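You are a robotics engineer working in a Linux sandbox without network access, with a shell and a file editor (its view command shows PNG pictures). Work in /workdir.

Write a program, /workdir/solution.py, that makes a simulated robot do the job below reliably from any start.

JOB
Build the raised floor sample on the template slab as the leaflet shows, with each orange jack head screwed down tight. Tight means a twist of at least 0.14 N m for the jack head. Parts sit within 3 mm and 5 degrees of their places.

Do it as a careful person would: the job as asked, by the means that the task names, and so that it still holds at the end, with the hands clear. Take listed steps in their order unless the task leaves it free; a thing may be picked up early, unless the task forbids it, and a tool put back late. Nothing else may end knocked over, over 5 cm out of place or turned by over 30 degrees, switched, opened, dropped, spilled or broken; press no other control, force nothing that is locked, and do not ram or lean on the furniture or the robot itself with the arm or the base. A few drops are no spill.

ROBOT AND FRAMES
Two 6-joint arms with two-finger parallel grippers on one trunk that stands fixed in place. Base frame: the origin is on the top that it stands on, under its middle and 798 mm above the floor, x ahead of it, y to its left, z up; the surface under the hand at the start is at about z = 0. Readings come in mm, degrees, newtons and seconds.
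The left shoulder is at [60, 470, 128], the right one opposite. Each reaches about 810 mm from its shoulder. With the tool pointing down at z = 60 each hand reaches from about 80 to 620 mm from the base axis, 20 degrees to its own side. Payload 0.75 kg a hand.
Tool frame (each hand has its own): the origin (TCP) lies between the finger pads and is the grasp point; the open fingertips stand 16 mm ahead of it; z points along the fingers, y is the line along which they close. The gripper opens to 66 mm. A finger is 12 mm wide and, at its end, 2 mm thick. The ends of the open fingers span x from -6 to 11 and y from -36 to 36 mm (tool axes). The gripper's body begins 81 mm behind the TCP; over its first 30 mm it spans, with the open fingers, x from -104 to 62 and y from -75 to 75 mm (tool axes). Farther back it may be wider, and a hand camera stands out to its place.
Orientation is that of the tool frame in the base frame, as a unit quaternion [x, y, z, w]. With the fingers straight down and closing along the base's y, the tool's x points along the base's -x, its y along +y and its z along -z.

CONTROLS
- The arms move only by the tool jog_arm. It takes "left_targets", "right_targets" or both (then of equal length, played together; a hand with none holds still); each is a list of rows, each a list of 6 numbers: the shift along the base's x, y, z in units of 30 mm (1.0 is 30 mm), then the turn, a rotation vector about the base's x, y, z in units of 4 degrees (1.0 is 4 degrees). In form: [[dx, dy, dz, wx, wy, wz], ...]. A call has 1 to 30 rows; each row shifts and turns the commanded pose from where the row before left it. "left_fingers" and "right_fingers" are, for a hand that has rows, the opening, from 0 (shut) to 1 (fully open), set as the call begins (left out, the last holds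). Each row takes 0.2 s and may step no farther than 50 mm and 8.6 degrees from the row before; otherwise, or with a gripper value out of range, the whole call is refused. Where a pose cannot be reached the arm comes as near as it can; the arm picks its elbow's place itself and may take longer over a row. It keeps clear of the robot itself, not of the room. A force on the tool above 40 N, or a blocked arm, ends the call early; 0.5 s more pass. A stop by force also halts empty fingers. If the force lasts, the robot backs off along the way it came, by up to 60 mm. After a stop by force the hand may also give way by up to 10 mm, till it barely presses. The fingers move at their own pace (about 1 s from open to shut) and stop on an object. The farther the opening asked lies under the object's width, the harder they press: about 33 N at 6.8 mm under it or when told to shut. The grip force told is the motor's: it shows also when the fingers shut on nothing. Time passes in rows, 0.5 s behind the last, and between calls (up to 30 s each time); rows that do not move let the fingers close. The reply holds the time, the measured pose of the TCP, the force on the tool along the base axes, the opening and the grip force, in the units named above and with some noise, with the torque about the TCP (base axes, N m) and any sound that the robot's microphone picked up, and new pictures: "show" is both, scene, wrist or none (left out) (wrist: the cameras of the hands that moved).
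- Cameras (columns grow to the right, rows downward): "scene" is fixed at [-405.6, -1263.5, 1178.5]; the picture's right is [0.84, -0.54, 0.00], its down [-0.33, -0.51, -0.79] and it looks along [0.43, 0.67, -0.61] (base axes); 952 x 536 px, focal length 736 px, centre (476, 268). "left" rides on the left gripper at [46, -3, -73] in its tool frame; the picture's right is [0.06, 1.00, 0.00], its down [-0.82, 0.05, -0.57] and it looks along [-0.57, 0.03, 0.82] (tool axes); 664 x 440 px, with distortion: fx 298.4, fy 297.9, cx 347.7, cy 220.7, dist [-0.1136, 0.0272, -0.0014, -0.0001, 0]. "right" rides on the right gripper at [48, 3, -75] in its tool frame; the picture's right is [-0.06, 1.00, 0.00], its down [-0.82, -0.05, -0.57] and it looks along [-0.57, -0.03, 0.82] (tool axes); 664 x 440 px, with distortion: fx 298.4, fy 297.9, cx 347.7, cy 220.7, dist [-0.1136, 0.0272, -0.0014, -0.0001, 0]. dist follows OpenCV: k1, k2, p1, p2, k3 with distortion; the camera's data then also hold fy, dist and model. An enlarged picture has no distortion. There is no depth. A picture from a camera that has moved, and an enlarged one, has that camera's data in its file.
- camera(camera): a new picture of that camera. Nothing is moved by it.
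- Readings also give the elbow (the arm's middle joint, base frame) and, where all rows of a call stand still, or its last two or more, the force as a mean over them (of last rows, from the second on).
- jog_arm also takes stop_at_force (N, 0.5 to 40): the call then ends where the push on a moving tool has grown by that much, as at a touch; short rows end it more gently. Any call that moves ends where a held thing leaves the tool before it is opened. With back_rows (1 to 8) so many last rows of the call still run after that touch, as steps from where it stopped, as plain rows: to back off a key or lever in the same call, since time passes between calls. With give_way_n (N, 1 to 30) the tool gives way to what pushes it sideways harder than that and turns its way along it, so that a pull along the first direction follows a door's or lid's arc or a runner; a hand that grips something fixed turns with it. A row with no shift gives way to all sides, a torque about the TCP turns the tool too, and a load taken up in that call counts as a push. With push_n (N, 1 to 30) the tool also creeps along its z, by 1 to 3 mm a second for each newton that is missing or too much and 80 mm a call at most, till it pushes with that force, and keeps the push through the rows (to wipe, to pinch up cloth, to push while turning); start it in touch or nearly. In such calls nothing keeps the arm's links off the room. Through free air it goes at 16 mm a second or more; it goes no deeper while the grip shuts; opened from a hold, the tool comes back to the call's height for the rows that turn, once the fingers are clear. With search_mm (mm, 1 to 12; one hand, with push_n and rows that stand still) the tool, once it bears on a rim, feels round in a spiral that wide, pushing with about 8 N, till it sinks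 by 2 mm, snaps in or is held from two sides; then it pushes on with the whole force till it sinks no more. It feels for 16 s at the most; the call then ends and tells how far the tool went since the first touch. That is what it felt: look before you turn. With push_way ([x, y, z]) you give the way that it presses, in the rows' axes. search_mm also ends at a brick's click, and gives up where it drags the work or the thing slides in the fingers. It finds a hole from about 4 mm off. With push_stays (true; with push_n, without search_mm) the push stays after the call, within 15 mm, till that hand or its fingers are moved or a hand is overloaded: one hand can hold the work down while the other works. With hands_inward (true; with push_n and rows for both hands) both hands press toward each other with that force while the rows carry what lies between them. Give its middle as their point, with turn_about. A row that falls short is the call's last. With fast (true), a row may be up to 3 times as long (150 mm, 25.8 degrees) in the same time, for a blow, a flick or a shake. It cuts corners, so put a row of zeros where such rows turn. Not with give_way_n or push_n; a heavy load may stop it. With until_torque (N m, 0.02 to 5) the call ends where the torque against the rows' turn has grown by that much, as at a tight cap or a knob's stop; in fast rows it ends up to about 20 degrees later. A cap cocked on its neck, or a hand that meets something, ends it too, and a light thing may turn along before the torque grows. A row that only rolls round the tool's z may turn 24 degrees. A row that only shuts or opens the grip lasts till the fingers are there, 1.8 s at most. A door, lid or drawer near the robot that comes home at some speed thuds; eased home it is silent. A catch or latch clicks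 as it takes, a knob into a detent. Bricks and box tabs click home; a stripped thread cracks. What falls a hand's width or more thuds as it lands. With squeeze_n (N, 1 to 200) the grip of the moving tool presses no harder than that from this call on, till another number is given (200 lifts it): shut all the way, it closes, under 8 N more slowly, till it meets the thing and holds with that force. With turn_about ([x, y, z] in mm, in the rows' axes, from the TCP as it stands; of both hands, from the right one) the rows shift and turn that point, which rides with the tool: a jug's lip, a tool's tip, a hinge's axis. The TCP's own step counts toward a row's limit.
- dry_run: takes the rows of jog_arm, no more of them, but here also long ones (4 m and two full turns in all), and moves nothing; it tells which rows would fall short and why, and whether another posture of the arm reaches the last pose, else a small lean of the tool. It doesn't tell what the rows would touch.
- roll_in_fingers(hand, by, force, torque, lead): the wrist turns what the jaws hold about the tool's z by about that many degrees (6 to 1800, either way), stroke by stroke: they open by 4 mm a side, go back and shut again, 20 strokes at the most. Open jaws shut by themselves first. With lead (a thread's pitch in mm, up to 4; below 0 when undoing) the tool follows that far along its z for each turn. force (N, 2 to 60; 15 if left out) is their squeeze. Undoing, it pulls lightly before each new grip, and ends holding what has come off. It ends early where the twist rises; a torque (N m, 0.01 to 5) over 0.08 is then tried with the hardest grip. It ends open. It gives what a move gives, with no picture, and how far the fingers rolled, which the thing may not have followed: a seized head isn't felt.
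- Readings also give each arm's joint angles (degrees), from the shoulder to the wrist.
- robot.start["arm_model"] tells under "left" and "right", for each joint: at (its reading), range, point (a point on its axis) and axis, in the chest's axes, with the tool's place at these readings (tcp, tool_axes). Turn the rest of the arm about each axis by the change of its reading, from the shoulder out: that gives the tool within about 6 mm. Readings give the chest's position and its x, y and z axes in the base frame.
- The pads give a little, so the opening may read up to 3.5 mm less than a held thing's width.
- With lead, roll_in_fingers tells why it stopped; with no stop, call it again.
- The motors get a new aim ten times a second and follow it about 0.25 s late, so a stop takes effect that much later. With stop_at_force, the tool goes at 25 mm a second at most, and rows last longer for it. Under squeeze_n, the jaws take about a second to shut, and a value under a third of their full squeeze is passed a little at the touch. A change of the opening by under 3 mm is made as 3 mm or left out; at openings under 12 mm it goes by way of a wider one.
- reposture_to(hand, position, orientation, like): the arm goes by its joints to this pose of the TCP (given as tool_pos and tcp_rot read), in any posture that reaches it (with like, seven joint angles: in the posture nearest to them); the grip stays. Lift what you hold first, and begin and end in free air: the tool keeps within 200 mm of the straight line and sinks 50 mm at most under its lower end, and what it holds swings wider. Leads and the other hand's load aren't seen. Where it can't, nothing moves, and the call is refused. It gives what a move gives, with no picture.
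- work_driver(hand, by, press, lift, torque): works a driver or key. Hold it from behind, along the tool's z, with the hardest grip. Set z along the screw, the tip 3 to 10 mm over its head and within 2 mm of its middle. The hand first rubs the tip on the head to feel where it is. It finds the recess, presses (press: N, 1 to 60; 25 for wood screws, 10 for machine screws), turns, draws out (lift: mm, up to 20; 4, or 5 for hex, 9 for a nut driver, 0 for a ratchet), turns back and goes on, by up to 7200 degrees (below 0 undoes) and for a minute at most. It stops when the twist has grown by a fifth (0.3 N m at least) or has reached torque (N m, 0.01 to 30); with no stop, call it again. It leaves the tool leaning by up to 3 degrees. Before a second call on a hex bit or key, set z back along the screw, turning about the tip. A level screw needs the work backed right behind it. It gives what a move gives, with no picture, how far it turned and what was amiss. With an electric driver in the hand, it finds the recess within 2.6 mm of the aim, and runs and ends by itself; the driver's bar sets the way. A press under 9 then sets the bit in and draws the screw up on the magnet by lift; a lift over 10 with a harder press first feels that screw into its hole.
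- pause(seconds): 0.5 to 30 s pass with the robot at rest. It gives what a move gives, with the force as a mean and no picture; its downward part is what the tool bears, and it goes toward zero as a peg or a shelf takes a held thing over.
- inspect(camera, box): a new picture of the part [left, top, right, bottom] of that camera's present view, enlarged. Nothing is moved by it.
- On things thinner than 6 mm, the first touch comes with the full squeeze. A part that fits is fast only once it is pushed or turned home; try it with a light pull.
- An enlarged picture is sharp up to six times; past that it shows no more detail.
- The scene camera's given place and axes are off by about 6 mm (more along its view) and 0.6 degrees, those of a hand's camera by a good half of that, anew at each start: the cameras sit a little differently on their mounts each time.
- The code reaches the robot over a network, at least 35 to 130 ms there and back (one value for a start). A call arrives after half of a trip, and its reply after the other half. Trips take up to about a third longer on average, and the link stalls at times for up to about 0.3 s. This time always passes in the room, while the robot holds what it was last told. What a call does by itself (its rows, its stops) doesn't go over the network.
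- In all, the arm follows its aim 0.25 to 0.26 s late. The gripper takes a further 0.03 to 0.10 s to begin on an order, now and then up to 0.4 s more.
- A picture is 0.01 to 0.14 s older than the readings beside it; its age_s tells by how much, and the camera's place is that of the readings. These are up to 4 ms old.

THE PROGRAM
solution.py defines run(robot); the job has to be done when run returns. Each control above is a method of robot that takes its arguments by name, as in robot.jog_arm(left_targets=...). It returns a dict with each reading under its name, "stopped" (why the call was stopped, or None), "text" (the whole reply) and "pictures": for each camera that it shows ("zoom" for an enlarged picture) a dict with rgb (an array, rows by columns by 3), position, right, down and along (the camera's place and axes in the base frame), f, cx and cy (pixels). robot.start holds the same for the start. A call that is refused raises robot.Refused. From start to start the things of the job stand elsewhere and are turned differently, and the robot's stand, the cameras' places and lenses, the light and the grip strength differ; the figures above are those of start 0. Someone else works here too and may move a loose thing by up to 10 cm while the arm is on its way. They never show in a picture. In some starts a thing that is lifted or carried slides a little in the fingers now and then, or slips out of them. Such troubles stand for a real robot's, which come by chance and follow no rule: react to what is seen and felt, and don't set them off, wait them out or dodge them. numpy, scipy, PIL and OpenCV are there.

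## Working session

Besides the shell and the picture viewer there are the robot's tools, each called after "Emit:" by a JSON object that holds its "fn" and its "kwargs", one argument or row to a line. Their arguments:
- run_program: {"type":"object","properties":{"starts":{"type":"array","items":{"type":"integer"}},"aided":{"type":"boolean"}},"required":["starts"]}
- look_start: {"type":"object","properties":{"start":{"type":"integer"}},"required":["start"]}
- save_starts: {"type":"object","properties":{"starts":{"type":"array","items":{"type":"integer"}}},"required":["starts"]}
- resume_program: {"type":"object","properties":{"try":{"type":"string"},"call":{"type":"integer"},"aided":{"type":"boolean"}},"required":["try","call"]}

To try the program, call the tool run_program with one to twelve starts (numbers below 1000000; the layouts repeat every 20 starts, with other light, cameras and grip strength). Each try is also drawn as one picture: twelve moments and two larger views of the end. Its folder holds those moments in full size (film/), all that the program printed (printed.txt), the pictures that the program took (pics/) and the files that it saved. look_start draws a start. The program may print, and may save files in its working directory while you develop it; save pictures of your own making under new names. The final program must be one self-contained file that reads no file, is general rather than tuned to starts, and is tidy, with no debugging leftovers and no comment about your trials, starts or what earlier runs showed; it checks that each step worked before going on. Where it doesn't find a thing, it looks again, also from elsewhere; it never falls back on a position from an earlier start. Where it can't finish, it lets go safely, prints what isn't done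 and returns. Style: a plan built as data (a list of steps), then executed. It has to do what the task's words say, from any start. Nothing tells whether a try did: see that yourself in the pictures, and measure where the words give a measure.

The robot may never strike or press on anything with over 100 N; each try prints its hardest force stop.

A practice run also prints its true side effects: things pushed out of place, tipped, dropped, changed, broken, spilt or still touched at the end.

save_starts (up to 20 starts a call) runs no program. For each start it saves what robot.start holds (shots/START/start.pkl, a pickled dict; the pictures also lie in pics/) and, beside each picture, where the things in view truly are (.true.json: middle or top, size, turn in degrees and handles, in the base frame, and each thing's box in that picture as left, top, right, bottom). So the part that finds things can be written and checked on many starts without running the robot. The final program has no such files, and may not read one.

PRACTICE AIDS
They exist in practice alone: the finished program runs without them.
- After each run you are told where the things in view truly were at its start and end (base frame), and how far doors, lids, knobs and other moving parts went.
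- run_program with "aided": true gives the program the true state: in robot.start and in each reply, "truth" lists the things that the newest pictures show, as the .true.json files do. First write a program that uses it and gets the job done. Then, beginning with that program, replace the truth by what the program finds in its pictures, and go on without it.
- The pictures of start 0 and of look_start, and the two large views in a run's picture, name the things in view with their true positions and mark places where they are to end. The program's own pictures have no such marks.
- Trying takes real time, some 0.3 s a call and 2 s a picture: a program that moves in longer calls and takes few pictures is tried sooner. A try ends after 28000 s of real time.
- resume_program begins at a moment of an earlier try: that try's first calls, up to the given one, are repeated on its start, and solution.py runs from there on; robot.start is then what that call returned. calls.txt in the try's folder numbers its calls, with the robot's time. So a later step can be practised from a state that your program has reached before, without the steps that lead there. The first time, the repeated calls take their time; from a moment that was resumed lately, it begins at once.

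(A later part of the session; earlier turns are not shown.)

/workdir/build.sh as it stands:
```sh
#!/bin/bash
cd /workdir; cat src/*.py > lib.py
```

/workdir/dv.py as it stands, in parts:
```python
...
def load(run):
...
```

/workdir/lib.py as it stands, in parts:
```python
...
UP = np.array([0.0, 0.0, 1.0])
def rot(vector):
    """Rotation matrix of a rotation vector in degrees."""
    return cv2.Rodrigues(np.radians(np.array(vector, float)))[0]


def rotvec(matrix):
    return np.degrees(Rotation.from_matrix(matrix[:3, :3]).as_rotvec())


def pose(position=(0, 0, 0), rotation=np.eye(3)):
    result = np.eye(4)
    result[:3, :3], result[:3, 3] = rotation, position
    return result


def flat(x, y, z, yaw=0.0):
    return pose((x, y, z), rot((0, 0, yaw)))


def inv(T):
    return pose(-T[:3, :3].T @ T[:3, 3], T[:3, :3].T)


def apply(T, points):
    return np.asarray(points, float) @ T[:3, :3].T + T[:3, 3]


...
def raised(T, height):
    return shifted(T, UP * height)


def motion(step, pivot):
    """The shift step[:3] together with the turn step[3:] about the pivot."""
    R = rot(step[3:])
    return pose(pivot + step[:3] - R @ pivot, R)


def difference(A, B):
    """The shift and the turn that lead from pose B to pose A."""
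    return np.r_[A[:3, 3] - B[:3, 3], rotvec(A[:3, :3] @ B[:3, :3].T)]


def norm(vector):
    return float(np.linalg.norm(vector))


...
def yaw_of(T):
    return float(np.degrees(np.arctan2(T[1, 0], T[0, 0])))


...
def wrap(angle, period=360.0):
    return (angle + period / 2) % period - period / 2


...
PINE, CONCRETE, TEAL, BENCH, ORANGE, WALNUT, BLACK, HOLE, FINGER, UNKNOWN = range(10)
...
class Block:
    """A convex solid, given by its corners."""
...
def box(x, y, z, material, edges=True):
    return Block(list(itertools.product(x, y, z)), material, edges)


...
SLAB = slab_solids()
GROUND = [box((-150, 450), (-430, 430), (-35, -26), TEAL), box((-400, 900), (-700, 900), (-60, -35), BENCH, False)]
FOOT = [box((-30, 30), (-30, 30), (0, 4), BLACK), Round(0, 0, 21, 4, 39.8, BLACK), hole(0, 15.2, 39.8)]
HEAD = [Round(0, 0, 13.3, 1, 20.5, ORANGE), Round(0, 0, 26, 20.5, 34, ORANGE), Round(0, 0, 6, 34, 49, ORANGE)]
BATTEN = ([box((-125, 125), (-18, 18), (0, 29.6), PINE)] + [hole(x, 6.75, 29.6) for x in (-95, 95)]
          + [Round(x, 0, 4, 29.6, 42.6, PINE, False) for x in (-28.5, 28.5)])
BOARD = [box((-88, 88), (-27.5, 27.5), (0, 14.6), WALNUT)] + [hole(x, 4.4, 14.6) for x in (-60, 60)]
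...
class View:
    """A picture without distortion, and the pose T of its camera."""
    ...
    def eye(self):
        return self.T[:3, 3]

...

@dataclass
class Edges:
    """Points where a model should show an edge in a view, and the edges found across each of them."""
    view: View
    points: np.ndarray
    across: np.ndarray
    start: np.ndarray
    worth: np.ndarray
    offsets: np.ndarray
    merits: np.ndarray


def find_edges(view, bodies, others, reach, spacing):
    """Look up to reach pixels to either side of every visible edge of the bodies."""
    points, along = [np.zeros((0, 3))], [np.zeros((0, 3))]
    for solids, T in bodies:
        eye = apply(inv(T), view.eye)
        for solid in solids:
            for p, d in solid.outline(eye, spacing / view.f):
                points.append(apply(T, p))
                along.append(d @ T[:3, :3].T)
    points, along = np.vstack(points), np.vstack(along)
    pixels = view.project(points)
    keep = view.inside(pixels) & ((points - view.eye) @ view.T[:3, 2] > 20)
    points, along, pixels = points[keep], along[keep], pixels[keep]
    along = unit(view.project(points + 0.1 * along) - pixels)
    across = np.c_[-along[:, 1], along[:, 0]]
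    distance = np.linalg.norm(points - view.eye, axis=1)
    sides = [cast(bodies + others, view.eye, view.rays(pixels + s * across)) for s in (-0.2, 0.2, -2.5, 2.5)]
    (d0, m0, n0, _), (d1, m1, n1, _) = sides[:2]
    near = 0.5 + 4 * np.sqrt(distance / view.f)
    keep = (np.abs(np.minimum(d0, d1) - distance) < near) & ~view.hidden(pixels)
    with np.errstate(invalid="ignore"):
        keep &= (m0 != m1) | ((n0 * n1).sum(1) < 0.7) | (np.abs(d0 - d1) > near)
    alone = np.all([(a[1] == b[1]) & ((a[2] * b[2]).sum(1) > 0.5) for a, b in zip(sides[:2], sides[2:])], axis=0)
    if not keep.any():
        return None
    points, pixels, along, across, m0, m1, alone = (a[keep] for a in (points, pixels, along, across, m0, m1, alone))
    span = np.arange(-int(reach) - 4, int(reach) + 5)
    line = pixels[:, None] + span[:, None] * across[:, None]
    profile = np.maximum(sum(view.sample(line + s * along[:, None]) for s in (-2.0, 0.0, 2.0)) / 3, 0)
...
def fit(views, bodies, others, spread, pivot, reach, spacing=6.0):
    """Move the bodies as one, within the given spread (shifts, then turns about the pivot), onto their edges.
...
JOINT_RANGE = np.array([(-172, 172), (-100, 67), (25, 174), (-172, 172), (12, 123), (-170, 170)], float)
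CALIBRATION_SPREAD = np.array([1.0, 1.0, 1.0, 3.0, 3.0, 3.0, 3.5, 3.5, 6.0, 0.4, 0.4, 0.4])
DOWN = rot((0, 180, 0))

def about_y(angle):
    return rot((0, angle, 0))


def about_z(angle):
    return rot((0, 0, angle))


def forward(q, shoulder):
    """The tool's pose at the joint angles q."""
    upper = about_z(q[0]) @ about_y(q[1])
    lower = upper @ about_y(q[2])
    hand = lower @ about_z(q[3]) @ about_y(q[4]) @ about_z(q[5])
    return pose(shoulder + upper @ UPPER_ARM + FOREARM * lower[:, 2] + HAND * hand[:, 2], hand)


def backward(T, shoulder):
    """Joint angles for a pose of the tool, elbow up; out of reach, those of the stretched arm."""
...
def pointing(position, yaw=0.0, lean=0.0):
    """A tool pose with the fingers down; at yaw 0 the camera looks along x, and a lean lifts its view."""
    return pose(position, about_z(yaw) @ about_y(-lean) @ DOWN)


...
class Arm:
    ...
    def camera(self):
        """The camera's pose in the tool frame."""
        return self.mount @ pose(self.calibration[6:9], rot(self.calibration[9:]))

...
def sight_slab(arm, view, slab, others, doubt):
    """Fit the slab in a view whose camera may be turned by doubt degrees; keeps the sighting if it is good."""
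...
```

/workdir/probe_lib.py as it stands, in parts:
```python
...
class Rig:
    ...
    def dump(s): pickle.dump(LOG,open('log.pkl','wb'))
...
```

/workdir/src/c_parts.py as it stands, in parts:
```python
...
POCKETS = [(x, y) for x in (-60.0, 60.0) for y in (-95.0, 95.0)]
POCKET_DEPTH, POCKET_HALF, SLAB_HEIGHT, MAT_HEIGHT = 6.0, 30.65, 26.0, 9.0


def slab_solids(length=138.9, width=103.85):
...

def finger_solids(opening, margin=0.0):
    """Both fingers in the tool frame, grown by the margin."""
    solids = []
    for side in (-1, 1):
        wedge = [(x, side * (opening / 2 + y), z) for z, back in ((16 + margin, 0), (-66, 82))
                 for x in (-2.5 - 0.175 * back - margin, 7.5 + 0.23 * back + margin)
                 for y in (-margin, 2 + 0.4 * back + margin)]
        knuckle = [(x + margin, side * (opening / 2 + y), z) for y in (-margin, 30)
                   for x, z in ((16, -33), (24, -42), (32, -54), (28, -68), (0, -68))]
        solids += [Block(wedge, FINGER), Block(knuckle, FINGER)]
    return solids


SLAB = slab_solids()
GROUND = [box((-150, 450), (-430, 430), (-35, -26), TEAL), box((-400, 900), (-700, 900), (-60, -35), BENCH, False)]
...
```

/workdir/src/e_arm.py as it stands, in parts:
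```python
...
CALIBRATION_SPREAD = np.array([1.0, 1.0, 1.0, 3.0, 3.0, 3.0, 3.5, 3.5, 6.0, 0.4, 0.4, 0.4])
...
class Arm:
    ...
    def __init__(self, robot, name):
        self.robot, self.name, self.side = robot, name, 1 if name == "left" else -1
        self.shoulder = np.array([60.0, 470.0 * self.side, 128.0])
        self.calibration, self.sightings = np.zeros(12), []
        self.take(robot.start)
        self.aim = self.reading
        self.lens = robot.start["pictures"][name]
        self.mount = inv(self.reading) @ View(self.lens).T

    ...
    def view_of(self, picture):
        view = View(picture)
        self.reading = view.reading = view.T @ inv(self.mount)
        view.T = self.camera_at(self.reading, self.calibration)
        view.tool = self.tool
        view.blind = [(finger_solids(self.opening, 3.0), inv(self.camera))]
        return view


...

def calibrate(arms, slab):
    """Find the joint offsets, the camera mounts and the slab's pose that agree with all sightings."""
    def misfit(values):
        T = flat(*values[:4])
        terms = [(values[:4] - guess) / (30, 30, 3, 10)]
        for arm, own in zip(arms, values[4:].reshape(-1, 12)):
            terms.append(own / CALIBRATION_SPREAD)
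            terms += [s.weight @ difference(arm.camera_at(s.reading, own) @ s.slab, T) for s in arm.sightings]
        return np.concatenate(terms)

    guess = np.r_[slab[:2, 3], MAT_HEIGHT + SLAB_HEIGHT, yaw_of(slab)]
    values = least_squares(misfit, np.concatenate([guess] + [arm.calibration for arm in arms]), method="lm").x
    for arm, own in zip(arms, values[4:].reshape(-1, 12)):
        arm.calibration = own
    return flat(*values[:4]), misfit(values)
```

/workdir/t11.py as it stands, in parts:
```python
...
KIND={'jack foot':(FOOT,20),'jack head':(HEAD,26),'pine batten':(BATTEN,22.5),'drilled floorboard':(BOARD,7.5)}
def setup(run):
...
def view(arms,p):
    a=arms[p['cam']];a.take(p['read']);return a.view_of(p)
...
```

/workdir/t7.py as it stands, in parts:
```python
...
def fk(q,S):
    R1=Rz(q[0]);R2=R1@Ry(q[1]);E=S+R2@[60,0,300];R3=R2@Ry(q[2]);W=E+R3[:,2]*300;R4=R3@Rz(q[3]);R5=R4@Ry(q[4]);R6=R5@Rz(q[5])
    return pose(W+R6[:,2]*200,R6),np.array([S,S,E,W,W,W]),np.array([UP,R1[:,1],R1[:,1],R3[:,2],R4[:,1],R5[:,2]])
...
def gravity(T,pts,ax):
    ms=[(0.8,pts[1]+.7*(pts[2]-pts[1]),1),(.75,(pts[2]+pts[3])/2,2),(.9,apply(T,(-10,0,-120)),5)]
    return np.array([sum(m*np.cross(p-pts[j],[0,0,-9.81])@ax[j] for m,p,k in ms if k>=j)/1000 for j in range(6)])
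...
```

View /workdir/v/m1.png

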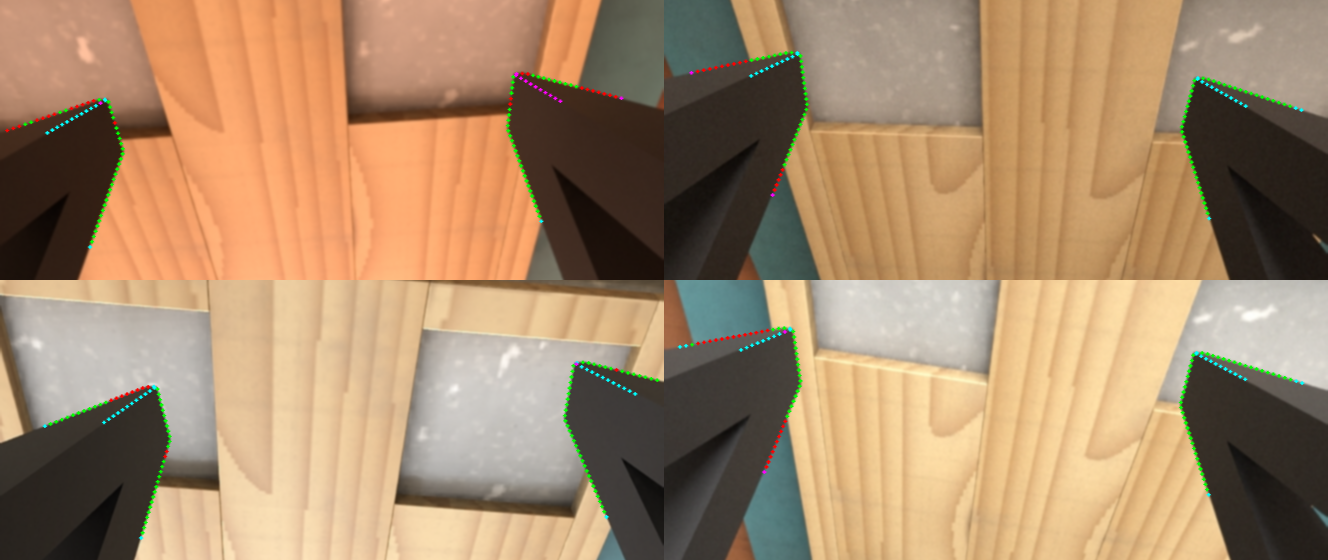

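```bash
cd /workdir; python3 - <<'E'
s=open('src/c_parts.py').read()
a=s.index("def finger_solids");b=s.index("SLAB = slab_solids()")
s=s[:a]+'''def finger_wedges(opening, length, margin=0.0):
    """The ends of both fingers in the tool frame, grown by the margin."""
    return [Block([(x, side * (opening / 2 + y), FINGERTIP[2] + margin - back) for back in (0, length)
                   for x in (FINGERTIP[0] - 4.9 - 0.17 * back - margin, FINGERTIP[0] + 4.9 + 0.255 * back + margin)
                   for y in (-margin, 1.85 + 0.265 * back + margin)], FINGER) for side in (-1, 1)]


def finger_cover(opening, margin=2.0):
    """Solids that cover all that the hand's camera sees of the fingers."""
    return finger_wedges(opening, 84, margin) + [
        Block([(x + margin, side * (opening / 2 + y), z) for y in (-margin, 30)
               for x, z in ((18, -30), (27, -42), (35, -54), (31, -68), (0, -68))], FINGER) for side in (-1, 1)]


'''+s[b:]
s=s.replace("MAT_HEIGHT = 6.0, 30.65, 26.0, 9.0\n","MAT_HEIGHT = 6.0, 30.65, 26.0, 9.0\nFINGERTIP = np.array([4.1, 0.0, 15.7])\n")
open('src/c_parts.py','w').write(s)
s=open('src/e_arm.py').read()
s=s.replace("finger_solids(self.opening, 3.0)","finger_cover(self.opening)")
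s=s.replace("self.calibration, self.sightings = np.zeros(12), []","self.calibration, self.sightings, self.fingertips = np.zeros(12), [], None")
s=s.replace('''def calibrate(arms, slab):''','''def sight_fingers(arm, view):
    """Find the open fingertips before the light slab; this ties the camera to the hand."""
    tips = finger_wedges(arm.opening, 22)
    for tip in tips:
        tip.lines = [line for line in tip.lines if max(line[0][2], line[1][2]) > FINGERTIP[2] - 1]
    behind = [([box((-300, 300), (-300, 300), (100, 110), PINE, False)], np.eye(4))]
    view.T, view.blind = arm.mount, []
    found = fit([view], [(tips, np.eye(4))], behind, [4, 4, 7, 0.4, 0.4, 0.4], view.eye, 10)
    if found.support > 0.4:
        arm.fingertips = apply(inv(arm.mount) @ found.M, FINGERTIP)
    return found


def calibrate(arms, slab):''')
s=s.replace('''            terms.append(own / CALIBRATION_SPREAD)
''','''            terms.append(own / CALIBRATION_SPREAD)
            if arm.fingertips is not None:
                terms.append((apply(arm.mount @ pose(own[6:9], rot(own[9:])), arm.fingertips) - FINGERTIP) / 0.4)
''')
open('src/e_arm.py','w').write(s)
s=open('t11.py').read()
s=s.replace("sup=[]\n","sup=[sight_fingers(arms[h],view(arms,Q[2])).support]\n")
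open('t11.py','w').write(s)
E
./build.sh; python3 t11.py
```

```text
7 right [0.61 0.75 0.74 0.7  0.72 0.74] slab [1.22 3.38 0.3  0.71] chi 34.3 49
7 left [0.62 0.8  0.79 0.78 0.8  0.77] slab [2.56 1.36 0.45 0.64] chi 53.4 94
    right [-0.22 -0.03 -0.19  1.55 -1.24 -1.34  3.88 -2.04 -1.14 -0.06  0.06 -0.05] worst [1.41 0.75 1.35 0.12 0.7  0.13]
    left [ 0.82  0.08 -0.38 -1.4   0.9   3.43  0.08  2.68 -4.09 -0.14 -0.01  0.02] worst [0.27 0.28 0.38 0.29 0.27 0.13]
   time 2.0609827041625977
10 right [0.62 0.79 0.74 0.77 0.73 0.71] slab [  6.49 -20.32  -0.81  -1.93] chi 34.1 49
10 left [0.55 0.81 0.76 0.75 0.79 0.78] slab [ -4.24 -10.39   0.21  -0.61] chi 70.5 94
    right [ 1.74 -0.09  0.86 -7.34  1.42 -2.7  -4.35 -1.74  0.89  0.28 -0.16 -0.11] worst [0.87 0.28 1.02 0.41 0.24 0.16]
    left [ 0.26  0.45 -1.09 -4.29 -0.28 -2.13  2.09  7.33 -2.42  0.45 -0.26 -0.16] worst [0.38 0.28 0.47 0.18 0.25 0.07]
   time 2.125474214553833
2 right [0.5  0.66 0.72 0.75 0.69 0.7 ] slab [ 4.83 -5.94 -0.22 -0.68] chi 13.6 49
2 left [0.62 0.82 0.79 0.8  0.78 0.78] slab [-0.48 -0.48 -0.11 -0.09] chi 44.3 94
    right [ 0.89  0.18 -0.15 -2.24  0.09 -1.81 -3.61  2.05 -6.75  0.15 -0.1  -0.02] worst [0.34 0.37 1.22 0.15 0.56 0.12]
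    left [ 0.61 -0.08  0.31 -1.6   0.2   1.4  -2.06 -4.41  6.93 -0.23 -0.17 -0.07] worst [0.42 0.28 0.37 0.16 0.29 0.08]
   time 2.0855770111083984
11 right [0.56 0.76 0.75 0.72 0.72 0.75] slab [  7.51 -14.01  -1.4   -1.15] chi 28.9 49
11 left [0.65 0.81 0.76 0.76 0.81 0.78] slab [ 0.22 -5.5  -1.26 -0.34] chi 69.9 94
    right [ 1.3   0.65 -0.22 -4.64  0.62  3.82 -0.09  0.22 -2.98 -0.14 -0.14  0.02] worst [0.39 0.36 0.97 0.59 0.41 0.34]
    left [-0.6   0.57 -0.53 -0.48 -0.77  1.11  1.21 -2.15  3.31 -0.3  -0.09 -0.04] worst [0.26 0.68 0.69 0.25 0.31 0.1 ]
   time 2.0362226963043213
```

```bash
cd /workdir; cat > t16.py <<'E'
from t11 import *
D={}
for s in(7,10,2,11,0):
    L,P,arms,tr=setup('runs/006_start%d'%s if s else 'runs/003_start0')
    if s:
        c=[t for t in tr if t['name']=='template slab'][0]['centre'];S0=flat(c[0],c[1],35);cal,S=pickle.load(open('cal006.pkl','rb'))[s]
        oth=[(KIND[t['name']][0],flat(t['centre'][0],t['centre'][1],9,t['yaw']+(90 if t['size'][1]>t['size'][0] else 0))) for t in tr if t['name'] in KIND]+[(GROUND,S)]
    else:
        cal,S=pickle.load(open('cal003.pkl','rb'));S0=flat(345,-30,35);oth=[(BATTEN,flat(350,-225,9)),(BATTEN,flat(306,175,9,168)),(GROUND,S)]
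    for h,a in arms.items():
        a.calibration=cal[h];Q=[p for p in P if p['cam']==h]
        if s: sight_fingers(a,view(arms,Q[2]))
        for i in((0,1,3,4,5,6,7,8) if s else range(22)):
            v=view(arms,Q[i]);sg,f=sight_slab(a,v,S,oth,2)
            if f.support>.55 and f.count>40:
                a.sightings.append(sg)
                T=S0@inv(sg.slab)@inv(a.camera);d=difference(T,sg.reading)
                if s in(10,11) or s==0 and h=='right' and i%2==0: print(s,h[0],i,backward(sg.reading,a.shoulder).round(),'shift',d[:3],'turn',d[3:],int(f.count))
        a.robot=None;a.lens=None
    D[s]=(arms,S0)
pickle.dump(D,open('sight.pkl','wb'))
E
python3 t16.py
```

```text
10 r 0 [52. -2. 99.  1. 84.  2.] shift [12.89 -5.49 -1.51] turn [-6.3  -4.21  5.89] 118
10 r 1 [ 46.   9.  99.   7.  69. -46.] shift [ 7.01 -4.97 -5.58] turn [-6.42 -3.9   7.24] 221
10 r 3 [ 34.  16.  85.  11.  81. -93.] shift [ 4.19 -5.33 -5.36] turn [-6.96 -2.81  6.43] 170
10 r 4 [ 61.   4. 106. -15.  64.  67.] shift [12.54  0.79  2.51] turn [-6.39 -5.34  6.87] 99
10 r 5 [ 62. -10. 122.  -5.  54.  20.] shift [11.39 -2.86 -1.82] turn [-5.87 -5.54  7.57] 165
10 r 8 [ 12.  -2.  73.  -8. 112. -81.] shift [ 3.21 -5.05  0.85] turn [-6.6   0.67  2.44] 73
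10 l 0 [-57.   5.  88.  -1.  87.  -7.] shift [-5.63 -2.52  3.03] turn [-3.04  3.09  3.24] 143
10 l 1 [-52.  16.  86.  -6.  72.  40.] shift [-3.   -2.23  4.4 ] turn [-3.23  2.8   4.01] 226
10 l 3 [-40.  23.  73. -10.  85.  86.] shift [-1.76 -1.61  5.13] turn [-3.66  2.17  3.54] 142
10 l 4 [-65.  12.  93.  15.  69. -69.] shift [-5.35  0.19 -1.12] turn [-3.28  3.27  3.95] 121
10 l 5 [-67.  -0. 110.   6.  57. -24.] shift [-4.76 -1.22  1.89] turn [-2.75  3.67  4.42] 135
10 l 6 [-33. -18.  88.  -0. 110. -33.] shift [-4.71 -3.89  3.77] turn [-3.73  1.53  1.68] 41
10 l 7 [-21.   6.  67.  -2. 111. -22.] shift [ 0.02 -0.76  0.24] turn [-4.15  0.91  1.71] 58
10 l 8 [-12.  -1.  72.   8. 113.  81.] shift [-1.71 -2.2  -1.99] turn [-4.25 -0.44  1.58] 58
11 r 0 [51. -2. 98.  1. 85.  2.] shift [ 8.33 -0.83 -0.03] turn [-3.49 -2.73 -1.56] 132
11 r 1 [ 46.   8.  99.   7.  69. -46.] shift [ 3.67  0.11 -3.72] turn [-3.83 -2.29 -0.77] 211
11 r 3 [ 33.  16.  85.  10.  82. -93.] shift [ 1.81 -0.24 -3.5 ] turn [-4.95 -1.56 -1.27] 115
11 r 4 [ 61.   3. 106. -15.  64.  66.] shift [5.66 4.95 4.02] turn [-2.48 -3.08 -0.92] 76
11 r 5 [ 62. -10. 121.  -5.  55.  19.] shift [ 5.71  2.31 -0.87] turn [-2.13 -2.93 -0.32] 127
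11 r 8 [ 12.  -1.  72.  -8. 113. -81.] shift [ 0.61 -2.77 -0.73] turn [-4.12 -0.83 -3.78] 75
11 l 0 [-57.   5.  88.  -1.  87.  -7.] shift [-3.58 -3.06  0.13] turn [-0.85 -0.04 -1.26] 146
11 l 1 [-51.  17.  87.  -6.  72.  40.] shift [-3.56 -2.34  0.02] turn [-0.8  -0.54 -1.07] 227
11 l 3 [-40.  23.  73. -10.  84.  86.] shift [-2.97 -1.81  0.72] turn [-0.84 -0.74 -1.04] 151
11 l 4 [-65.  13.  93.  15.  68. -70.] shift [-4.18 -2.08 -0.93] turn [-0.81  0.07 -1.42] 115
11 l 5 [-67.   0. 110.   6.  57. -25.] shift [-4.16 -2.53  0.84] turn [-0.72 -0.06 -1.18] 136
11 l 6 [-34. -17.  88.  -0. 109. -34.] shift [-1.25 -1.06  1.7 ] turn [-0.7  -0.38 -1.49] 44
11 l 7 [-21.   6.  68.  -2. 111. -22.] shift [-2.22 -0.47 -1.09] turn [-0.74 -1.07 -1.54] 46
11 l 8 [-12.  -1.  71.   7. 113.  81.] shift [-1.81 -2.38 -2.43] turn [-0.5  -0.77 -1.45] 61
0 r 0 [58. 13. 91.  4. 71. 53.] shift [ 1.87  0.33 -0.34] turn [-0.88 -1.59 -3.91] 170
0 r 2 [59. 26. 54. -1. 99. 59.] shift [2.13 0.19 0.24] turn [-0.52 -2.16 -4.88] 119
0 r 4 [ 57.  17.  61.   3. 107.   1.] shift [ 2.72  0.17 -0.25] turn [-1.21 -2.29 -4.95] 85
0 r 6 [ 55.   5.  80.  -0. 103.  13.] shift [ 6.27 -1.4   2.5 ] turn [-1.37 -2.02 -4.52] 81
0 r 8 [66. -2. 93. -6. 94. 41.] shift [5.56 0.69 6.2 ] turn [-0.32 -1.97 -4.46] 63
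0 r 10 [58. 25. 75. 12. 93. 36.] shift [ 1.86 -0.05 -1.66] turn [-2.26 -2.64 -3.91] 136
0 r 12 [49. -0. 97.  9. 89.  4.] shift [ 4.35 -2.04  1.1 ] turn [-2.1  -1.39 -4.11] 128
0 r 14 [ 57.  17.  72.   2. 114.  -5.] shift [ 2.65  0.06 -0.31] turn [-2.06 -3.8  -4.1 ] 126
0 r 16 [ 62.  -0.  88.  -3. 104.   2.] shift [3.7  0.12 1.87] turn [-1.   -3.22 -4.41] 117
0 r 18 [66.  3. 91. -1. 95. 55.] shift [4.42 0.52 1.99] turn [-0.84 -2.72 -4.27] 72
0 r 20 [ 60.  21.  57.   5. 119.  30.] shift [3.9  1.65 1.29] turn [-1.99 -2.86 -4.85] 103
```

```bash
cd /workdir; cat > t17.py <<'E'
from t11 import *
from t7 import fk,gravity
D=pickle.load(open('sight.pkl','rb'))
def fwd(q,S,L):
    upper=about_z(q[0])@about_y(q[1]);lower=upper@about_y(q[2]);hand=lower@about_z(q[3])@about_y(q[4])@about_z(q[5])
    return pose(S+upper@(UPPER_ARM+L[0:3])+lower@(UP*300+L[3:6])+hand@(UP*200+L[6:9]),hand)
G={'base':(range(12,15),20),'upper':(range(15,18),20),'fore':(range(18,21),20),'hand':(range(21,24),20),'grav':(range(24,30),1),'gain':(range(30,36),2),'tilt':(range(36,38),1)}
for use in([],['base'],['upper'],['fore'],['hand'],['grav'],['base','grav'],['base','gain'],['base','tilt']):
    print(use);tot=[]
    for s,(arms,S) in D.items():
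        for h,a in arms.items():
            idx=list(range(12))+[i for u in use for i in G[u][0]];sp=np.r_[2,2,2,5,5,5,CALIBRATION_SPREAD[6:],[G[u][1] for u in use for i in G[u][0]]]
            qs=[backward(g.reading,a.shoulder) for g in a.sightings];ta=[gravity(*fk(q,a.shoulder)) for q in qs]
            def res(x):
                p=np.zeros(38);p[idx]=x;M=a.mount@pose(p[6:9],rot(p[9:12]));o=[x/sp]
                if a.fingertips is not None:o.append((apply(M,a.fingertips)-FINGERTIP)/.4)
                for g,q,t in zip(a.sightings,qs,ta):
                    T=motion(np.r_[0,0,0,p[36:38],0],a.shoulder)@fwd(q+p[:6]+p[24:30]*t+p[30:36]/100*(q-[0,0,90,0,90,0]),a.shoulder+p[12:15],p[15:24])
                    o.append(g.weight@difference(T@M@g.slab,S))
                return np.concatenate(o)
            r=least_squares(res,np.zeros(len(idx)),method='lm');tot.append(2*r.cost)
            if use==['base']: print('   ',s,h[0],r.x[:6],r.x[12:])
    print('  chi',np.round(tot),round(sum(tot)))
E
python3 t17.py
```

```text
[]
  chi [138.  42. 396. 165.  21.  52.  92. 162.  96.  82.] 1244
['base']
    7 r [-0.51  0.29 -0.68  1.62 -1.11 -1.03] [-6.61 -1.63 -0.5 ]
    7 l [ 0.31  0.08 -0.59 -1.34  1.05  3.59] [ 0.84  1.58 -1.71]
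    10 r [ 2.39  0.2   0.96 -7.32  1.27 -2.66] [9.36 7.4  2.16]
    10 l [ 1.18  0.29 -1.15 -4.22 -0.07 -1.92] [-3.26  5.48 -2.02]
    2 r [ 0.81  0.11 -0.09 -2.29  0.12 -1.98] [ 0.23  1.34 -0.15]
    2 l [ 0.51  0.09  0.36 -1.67  0.    1.28] [1.02 1.53 1.73]
    11 r [ 1.35  0.46  0.18 -4.72  0.51  3.59] [1.76 6.98 1.91]
    11 l [-0.04  0.41 -0.49 -0.41 -0.75  1.27] [-5.03  2.62  0.15]
    0 r [ 0.74 -0.09  0.17 -2.4  -0.49  5.27] [-0.55  1.05 -0.12]
    0 l [ 0.15  0.31  0.04 -0.47  0.12  2.59] [ 1.28 -0.43  1.47]
  chi [27. 36. 66. 32. 18. 39. 35. 41. 90. 72.] 456
['upper']
  chi [ 74.  27. 217. 105.  21.  49.  77. 109.  93.  54.] 826
['fore']
  chi [ 69.  27. 156. 113.  21.  40.  62. 102.  88.  78.] 755
['hand']
  chi [126.  36. 372. 142.  14.  35.  82. 152.  95.  78.] 1131
['grav']
  chi [ 61.  36. 144. 132.  19.  40.  78. 105.  84.  79.] 778
['base', 'grav']
  chi [21. 27. 32. 29. 17. 37. 28. 35. 83. 71.] 380
['base', 'gain']
  chi [23. 27. 24. 26. 18. 34. 26. 34. 78. 57.] 346
['base', 'tilt']
  chi [26. 19. 23. 28. 18. 24. 26. 34. 70. 64.] 332
```

```bash
cd /workdir
python3 - <<'E'
s=open('src/e_arm.py').read()
a=s.index("@dataclass\nclass Sighting");
s=s[:a]+'''@dataclass
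class Sighting:
    """Where the camera saw the slab at a reading of the tool, and how surely."""
    reading: np.ndarray
    slab: np.ndarray
    weight: np.ndarray


class Calibration:
    """How an arm differs from its readings: joint offsets, the place of its base, the camera's mount."""

    SPREAD = np.array([1.0, 1.0, 1.0, 4.0, 3.0, 4.0, 15, 15, 3, 0.5, 0.5, 2.0, 3.5, 3.5, 6.0, 0.4, 0.4, 0.4])

    def __init__(self, values, shoulder, mount):
        self.values, self.shoulder, self.offsets = values, shoulder, values[:6]
        self.base, self.camera = motion(values[6:12], shoulder), mount @ pose(values[12:15], rot(values[15:]))

    def tool(self, reading):
        return self.base @ forward(backward(reading, self.shoulder) + self.offsets, self.shoulder)

    def joints(self, T):
        return backward(inv(self.base) @ T, self.shoulder) - self.offsets


class Arm:
    """One arm with its camera. Poses are true ones: the calibration turns them into readings and back."""

    def __init__(self, robot, name):
        self.robot, self.name, self.side = robot, name, 1 if name == "left" else -1
        self.shoulder = np.array([60.0, 470.0 * self.side, 128.0])
        self.take(robot.start)
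        self.aim, self.lens = self.reading, robot.start["pictures"][name]
        self.mount = inv(self.reading) @ View(self.lens).T
        self.model = Calibration(np.zeros(len(Calibration.SPREAD)), self.shoulder, self.mount)
        self.sightings, self.fingertips = [], None

    def take(self, reply):
        turn = Rotation.from_quat(reply[self.name + "_tcp_rot"]).as_matrix()
        self.reading = pose(reply[self.name + "_tool_pos"], turn)
        self.opening, self.reply = reply[self.name + "_grip_width"], reply

    @property
    def tool(self):
        return self.model.tool(self.reading)

    def leeway(self, T):
        """How far the joint nearest to its limit stays from it; below zero the pose is out of reach."""
        q = self.model.joints(T)
        return float(min((q - JOINT_RANGE[:, 0]).min(), (JOINT_RANGE[:, 1] - q).min()))

    def rows(self, goal, pace):
        """Rows from the present aim straight to a reading, with the wrist rolling the way its joint allows."""
        ends = [self.aim, goal]
        rolls = [backward(T, self.shoulder)[5] for T in ends]
        first, last = (T[:3, :3] @ about_z(-roll) for T, roll in zip(ends, rolls))
        swing, shift = rotvec(last @ first.T), goal[:3, 3] - self.aim[:3, 3]
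        for count in itertools.count(max(1, int(np.ceil(norm(shift) / pace)))):
            turns = [rot(swing * s) @ first @ about_z(rolls[0] + s * (rolls[1] - rolls[0]))
                     for s in np.linspace(0, 1, count + 1)]
            steps = [rotvec(b @ a.T) for a, b in zip(turns, turns[1:])]
            if max(map(norm, steps)) <= min(8.4, 1 + pace / 4):
                self.aim = goal
                return [np.r_[shift / count / 30, step / 4].tolist() for step in steps]

    def jog(self, rows, opening=None, **options):
        """Play the rows; tells whether all of them ran."""
        if opening is not None:
            options[self.name + "_fingers"] = float(np.clip(opening / 66, 0, 1))
        for first in range(0, len(rows), 30):
            self.take(self.robot.jog_arm(**{self.name + "_targets": rows[first:first + 30]}, **options))
            if self.reply["stopped"] or any("out of reach" in key for key in self.reply):
                self.aim = self.reading
                return False
        return True

    def move(self, *poses, pace=45.0, rest=0, **options):
        """Go through the poses in straight lines, pace mm to a row."""
        rows = [row for T in poses for row in self.rows(forward(self.model.joints(T), self.shoulder), pace)]
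        return self.jog(rows + [[0.0] * 6] * rest, **options)

    def grip(self, opening, **options):
        self.jog([[0.0] * 6], opening, **options)

    def look(self, focus=None, radius=0.0):
        """A view from the hand: all it sees, or enlarged to a ball of that radius around the focus."""
        size = np.array(self.lens["rgb"].shape[1::-1])
        centre, half = size / 2, size / 2
        if focus is not None:
            local = apply(inv(self.tool @ self.model.camera), focus)
            half = size / 2 * np.clip(self.lens["f"] * radius / local[2] / (size[1] / 2), 0.2, 1)
            centre = (self.lens["cx"], self.lens["cy"]) + self.lens["f"] * local[:2] / local[2]
            centre = np.clip(centre, half, size - half)
        box = [int(round(v)) for v in np.r_[centre - half, centre + half]]
        return self.view_of(self.robot.inspect(camera=self.name, box=box)["pictures"]["zoom"])

    def view_of(self, picture):
        view = View(picture)
        self.reading = view.reading = view.T @ inv(self.mount)
        view.T = self.tool @ self.model.camera
        view.blind = [(finger_cover(self.opening), inv(self.model.camera))]
        return view

    def sight_fingers(self, view):
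        """Find the open fingertips before the light slab; this ties the camera to the hand."""
        tips = finger_wedges(self.opening, 22)
        for tip in tips:
            tip.lines = [line for line in tip.lines if max(line[0][2], line[1][2]) > FINGERTIP[2] - 1]
        behind = [([box((-300, 300), (-300, 300), (100, 110), PINE, False)], np.eye(4))]
        view.T, view.blind = self.mount, []
        found = fit([view], [(tips, np.eye(4))], behind, [4, 4, 7, 0.4, 0.4, 0.4], view.eye, 10)
        if found.support > 0.4:
            self.fingertips = apply(inv(self.mount) @ found.M, FINGERTIP)
        return found

    def sight_slab(self, view, slab, others, doubt):
        """Fit the slab in a view whose camera may be turned by doubt degrees."""
        bodies = [(SLAB, slab)]
        reach = 3 + np.radians(doubt) * norm(view.eye - slab[:3, 3])
        view.T = inv(fit([view], bodies, others, [3 * doubt] * 3 + [doubt] * 3, view.eye, reach).M) @ view.T
        found = fit([view], bodies, others, [20] * 3 + [5] * 3, slab[:3, 3], 4)
        view.T = inv(found.M) @ view.T
        covariance = np.linalg.inv(found.information + 1e-3 * np.eye(6)) + np.diag(np.square([0.2] * 3 + [0.06] * 3))
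        return Sighting(view.reading, inv(view.T) @ slab, np.linalg.cholesky(np.linalg.inv(covariance)).T), found

    def calibrate(self, slab):
        """Find the calibration that agrees with all sightings."""
        def misfit(values):
            model = Calibration(values, self.shoulder, self.mount)
            terms = [s.weight @ difference(model.tool(s.reading) @ model.camera @ s.slab, slab) for s in self.sightings]
            if self.fingertips is not None:
                terms.append((apply(model.camera, self.fingertips) - FINGERTIP) / 0.4)
            return np.concatenate([values / Calibration.SPREAD] + terms)

        best = least_squares(misfit, self.model.values, method="lm")
        self.model = Calibration(best.x, self.shoulder, self.mount)
        return best.fun
'''
s=s.replace("CALIBRATION_SPREAD = np.array([1.0, 1.0, 1.0, 3.0, 3.0, 3.0, 3.5, 3.5, 6.0, 0.4, 0.4, 0.4])\n","")
open('src/e_arm.py','w').write(s)
E
cat > devhead.py <<'E'


# ================= dev harness
import pickle, base64, zlib, traceback
np.set_printoptions(suppress=True,precision=1,linewidth=200)
LOG=[];_f=None
def note(*a):
    global _f
    if _f is None: _f=open('notes.txt','w')
    print('[%d]'%len(LOG),*[round(x,2) if isinstance(x,float) else x for x in a],file=_f,flush=True)
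class Logged:
    def __init__(s,robot):
        s._r=robot;s.start=robot.start;s.Refused=robot.Refused;s.truth={}
        s._truth(robot.start)
    def _truth(s,r):
        if r.get('truth'): s.last_truth=r['truth']
    def __getattr__(s,name):
        f=getattr(s._r,name)
        def call(**k):
            r=f(**k);s._truth(r)
            LOG.append((len(LOG)+1,name,k,{a:b for a,b in r.items() if a not in('pictures','arm_model')},{c:{a:b for a,b in p.items() if a!='rgb'} for c,p in r.get('pictures',{}).items()}))
            return r
        return call
def extra(r):
    std=('stopped','text','time_s','pictures','truth','chest position','chest axes')
    return {k:v for k,v in r.items() if k not in std and not k.startswith(('left_','right_')) and 'allow a turn' not in k}
def tell(a,tag=''):
    r=a.reply;h=a.name
    note(tag,'t',r['time_s'],'tool',a.tool[:3,3],'lag',difference(a.reading,a.aim),'F',r[h+'_wrist_force'],'M',r[h+'_torque'],'w',a.opening,r[h+'_gripper_force'],r['stopped'],extra(r) or '')
KIND={'jack foot':(FOOT,20),'jack head':(HEAD,26),'pine batten':(BATTEN,22.5),'drilled floorboard':(BOARD,7.5)}
def truth_parts(tr):
    return [[t['name'],KIND[t['name']][0],flat(t['centre'][0],t['centre'][1],t['centre'][2]-KIND[t['name']][1],t['yaw']+(90 if t['size'][1]>t['size'][0] else 0)),t['tilt']] for t in tr if t['name'] in KIND]
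def run(robot):
    robot=Logged(robot)
    try: main(robot)
    except Exception: print(traceback.format_exc()[-900:])
    finally: pickle.dump(LOG,open('log.pkl','wb'))
E
cat > x1.py <<'E'
def calib(a,S,oth):
    s=a.side;c=S[1,3]
    for i,(p,yaw,lean) in enumerate((((330,c+s*130,150),-s*90,8),((330,c+s*130,150),-s*15,8),((330,c+s*130,150),-s*150,8),((270,c+s*170,210),-s*50,0),((230,c+s*130,120),-s*40,20),((400,c+s*150,130),-s*110,10))):
        a.move(pointing(p,yaw,lean),rest=1)
        if i==0:
            f=a.sight_fingers(a.look(FINGERTIP@a.tool[:3,:3].T+a.tool[:3,3],34));note('fingers',f.support,difference(f.M,np.eye(4)));a.calibrate(S)
        sg,f=a.sight_slab(a.look(),S,oth,5 if i==0 else 2);a.sightings.append(sg);r=a.calibrate(S)
        note('slab',f.support,f.count,'chi',float(r@r))
    note('cal',a.model.values)
def offset(T,d): return pose(T[:3,3]+d[:3],rot(d[3:])@T[:3,:3])
def best_pose(a,Ts): return max(Ts,key=lambda T:min(a.leeway(T),20)-.1*abs(a.model.joints(T)[5]))
def settle(a,T,n=2,lift=20,**k):
    bias=np.zeros(6)
    for i in range(n):
        a.move(raised(offset(T,bias),lift),pace=30,**k);a.move(offset(T,bias),pace=8,rest=1)
        miss=difference(a.tool,T);note('  settle miss',miss)
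        if i<n-1: bias-=miss
    return bias
def fit_part(v,part,oth,spread,reach):
    f=fit([v],[(part[1],part[2])],oth,spread,part[2][:3,3],reach,4);d=difference(f.M@part[2],part[2]);part[2]=f.M@part[2]
    note('  fit',part[0],f.support,f.count,d);return f
def pick(a,part,oth,h,yaws,xoff=2.):
    def grasp(y): return pointing(part[2][:3,3]+UP*h,yaw_of(part[2])+y)@pose((-xoff,0,0))
    G=best_pose(a,[grasp(y) for y in yaws]);y=wrap(yaw_of(G)+180-yaw_of(part[2]))
    a.move(raised(a.tool,max(0,150-a.tool[2,3])),raised(G,150-G[2,3]),opening=66);a.move(raised(G,60),pace=20,rest=1)
    fit_part(a.look(part[2][:3,3]+UP*20,70),part,oth,[8,8,3,.7,.7,5],12)
    G=grasp(y);bias=settle(a,raised(G,45),2)
    a.move(offset(G,bias),pace=8,rest=1);note('grasp miss',difference(a.tool,G));tell(a,'down')
    a.grip(0);tell(a,'shut')
    held=inv(a.tool)@part[2]
    a.move(raised(a.tool,70),pace=15,rest=1);tell(a,'lifted')
    part[2]=a.tool@held
    fit_part(a.look(part[2][:3,3]+UP*20,55),part,oth,[3,3,3,2,2,3],6)
    held=inv(a.tool)@part[2];note('held',held[:3,3],rotvec(DOWN@held[:3,:3]))
    return held
def hover(a,part,held,goal,gap,S,anchor,oth,n=4,tol=.5):
    bias=np.zeros(6);want=raised(goal,gap)
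    T=want@inv(held)
    a.move(raised(a.tool,max(0,150-a.tool[2,3])),raised(T,150-T[2,3]),pace=35)
    for i in range(n):
        T=offset(want,bias)@inv(held)
        a.move(raised(T,20),pace=20);a.move(T,pace=6,rest=1)
        v=a.look();T0=v.T.copy();part[2]=a.tool@held
        f=fit([v],anchor,oth+[(part[1],part[2])],[3,3,3,.5,.5,.5],part[2][:3,3],6,5)
        v.T=inv(f.M)@v.T;part[2]=inv(f.M)@part[2];tool=inv(f.M)@a.tool
        note('  slab',f.support,f.count,difference(tool,a.tool))
        fit_part(v,part,oth+anchor,[1,1,1,.7,.7,1],4)
        miss=difference(part[2],want);note('miss',miss)
        if norm(miss[:2])<tol and abs(miss[5])<.6 or i==n-1: break
        bias-=miss
    return T
def main(robot):
    tr=robot.start['truth'];c=[t for t in tr if t['name']=='template slab'][0]['centre'];S=flat(c[0],c[1],35)
    parts=truth_parts(tr);note([(p[0],p[2][:3,3]) for p in parts])
    L,R=Arm(robot,'left'),Arm(robot,'right')
    L.move(pointing((250,420,300),-20))
    scene=lambda *no:[(p[1],p[2]) for p in parts if not any(p is q for q in no)]+[(GROUND,S)]
    a=R;calib(a,S,scene())
    feet=[p for p in parts if p[0]=='jack foot' and p[2][1,3]<c[1]]
    for part,px in zip(feet,(-60,60)):
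        held=pick(a,part,scene(part)+[(SLAB,S)],26,(0,90,180,270))
        goals=[S@flat(px,-95,0,y) for y in(0,90,180,270)]
        goal=best_pose(a,[g@inv(held) for g in goals])@held
        T=hover(a,part,held,goal,4,S,[(SLAB,S)],scene(part))
        tell(a,'hover')
        for d in(4,8,12,16,20):
            a.move(raised(T,-d),pace=4,rest=2);tell(a,'down%d'%d)
        a.look()
        a.grip(60);tell(a,'open');a.move(raised(a.tool,50),pace=15,rest=1)
        v=a.look();f=fit([v],[(SLAB,S)],scene(),[3,3,3,.5,.5,.5],part[2][:3,3],6,5);v.T=inv(f.M)@v.T
        part[2]=raised(goal,-6);fit_part(v,part,scene(part)+[(SLAB,S)],[2,2,5,3,3,3],7)
    pickle.dump((a.model.values,[p[2] for p in parts]),open('state.pkl','wb'))
E
cat > mk.sh <<'E'
#!/bin/sh
# mk.sh x1.py [x2.py ...] -> solution.py (experiment)
./build.sh; cat lib.py devhead.py "$@" > solution.py; python3 -c "import ast;ast.parse(open('solution.py').read())"
E
chmod +x mk.sh; ./mk.sh x1.py; python3 - <<'E'
import json
for s in (1,4,9):
    t=json.load(open(f'/workdir/shots/{s}/pics/000_scene.true.json')) if False else None
import glob;print(glob.glob('/workdir/shots/1/**/*',recursive=True))
E
```

```text
['/workdir/shots/1/start.pkl', '/workdir/shots/1/pics', '/workdir/shots/1/pics/000_scene.png', '/workdir/shots/1/pics/000_left.json', '/workdir/shots/1/pics/000_left.png', '/workdir/shots/1/pics/000_scene.json', '/workdir/shots/1/pics/000_scene.true.json', '/workdir/shots/1/pics/000_right.true.json', '/workdir/shots/1/pics/000_right.png', '/workdir/shots/1/pics/000_left.true.json', '/workdir/shots/1/pics/000_right.json']
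```

Emit:
{"fn": "run_program", "kwargs": {
  "starts": [1],
  "aided": true
}}

```text
start 1: the program ran to its end; ended at 103 s after 80 calls; force stops 0; side effects: none; picture: runs/007_start1/film.png
truly, at the start (base frame, mm): jack foot middle [501.0, 315.0, 29.0], turned -93.0 degrees; jack foot middle [545.0, -363.0, 29.0], turned -123.0 degrees; jack foot middle [285.0, 255.0, 29.0], turned -90.0 degrees; jack foot middle [285.0, -315.0, 29.0], turned -90.0 degrees; pine batten middle [350.0, -225.0, 31.0], turned 0.0 degrees; drilled floorboard middle [530.0, -140.0, 17.0], turned 0.0 degrees; pine batten middle [350.0, 165.0, 31.0], turned 0.0 degrees; drilled floorboard middle [530.0, 80.0, 17.0], turned 0.0 degrees; jack head middle [305.0, 460.0, 26.0], turned -20.0 degrees; jack head middle [411.0, -306.0, 35.0], turned -23.0 degrees; jack head middle [382.0, 226.0, 35.0], turned 81.0 degrees; jack head middle [280.0, -440.0, 35.0], turned 126.0 degrees; template slab middle [345.0, -30.0, 22.0], turned -90.0 degrees; teal work board middle [495.0, -30.0, 5.0], turned -90.0 degrees; leaflet middle [684.0, -30.0, 142.0], turned -90.0 degrees
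truly, at the end (base frame, mm): jack foot middle [501.0, 315.0, 29.0], turned -93.0 degrees; jack foot middle [285.0, -124.0, 49.0], turned 0.0 degrees; jack foot middle [285.0, 255.0, 29.0], turned -90.0 degrees; jack foot middle [405.0, -122.0, 52.0], turned -90.0 degrees; pine batten middle [350.0, -225.0, 31.0], turned 0.0 degrees; drilled floorboard middle [530.0, -140.0, 17.0], turned 0.0 degrees; pine batten middle [350.0, 165.0, 31.0], turned 0.0 degrees; drilled floorboard middle [530.0, 80.0, 17.0], turned 0.0 degrees; jack head middle [305.0, 460.0, 26.0], turned -20.0 degrees; jack head middle [411.0, -306.0, 35.0], turned -23.0 degrees; jack head middle [382.0, 226.0, 35.0], turned 81.0 degrees; jack head middle [280.0, -440.0, 35.0], turned 126.0 degrees; template slab middle [345.0, -30.0, 22.0], turned -90.0 degrees; teal work board middle [495.0, -30.0, 5.0], turned -90.0 degrees; leaflet middle [684.0, -30.0, 142.0], turned -90.0 degrees
```

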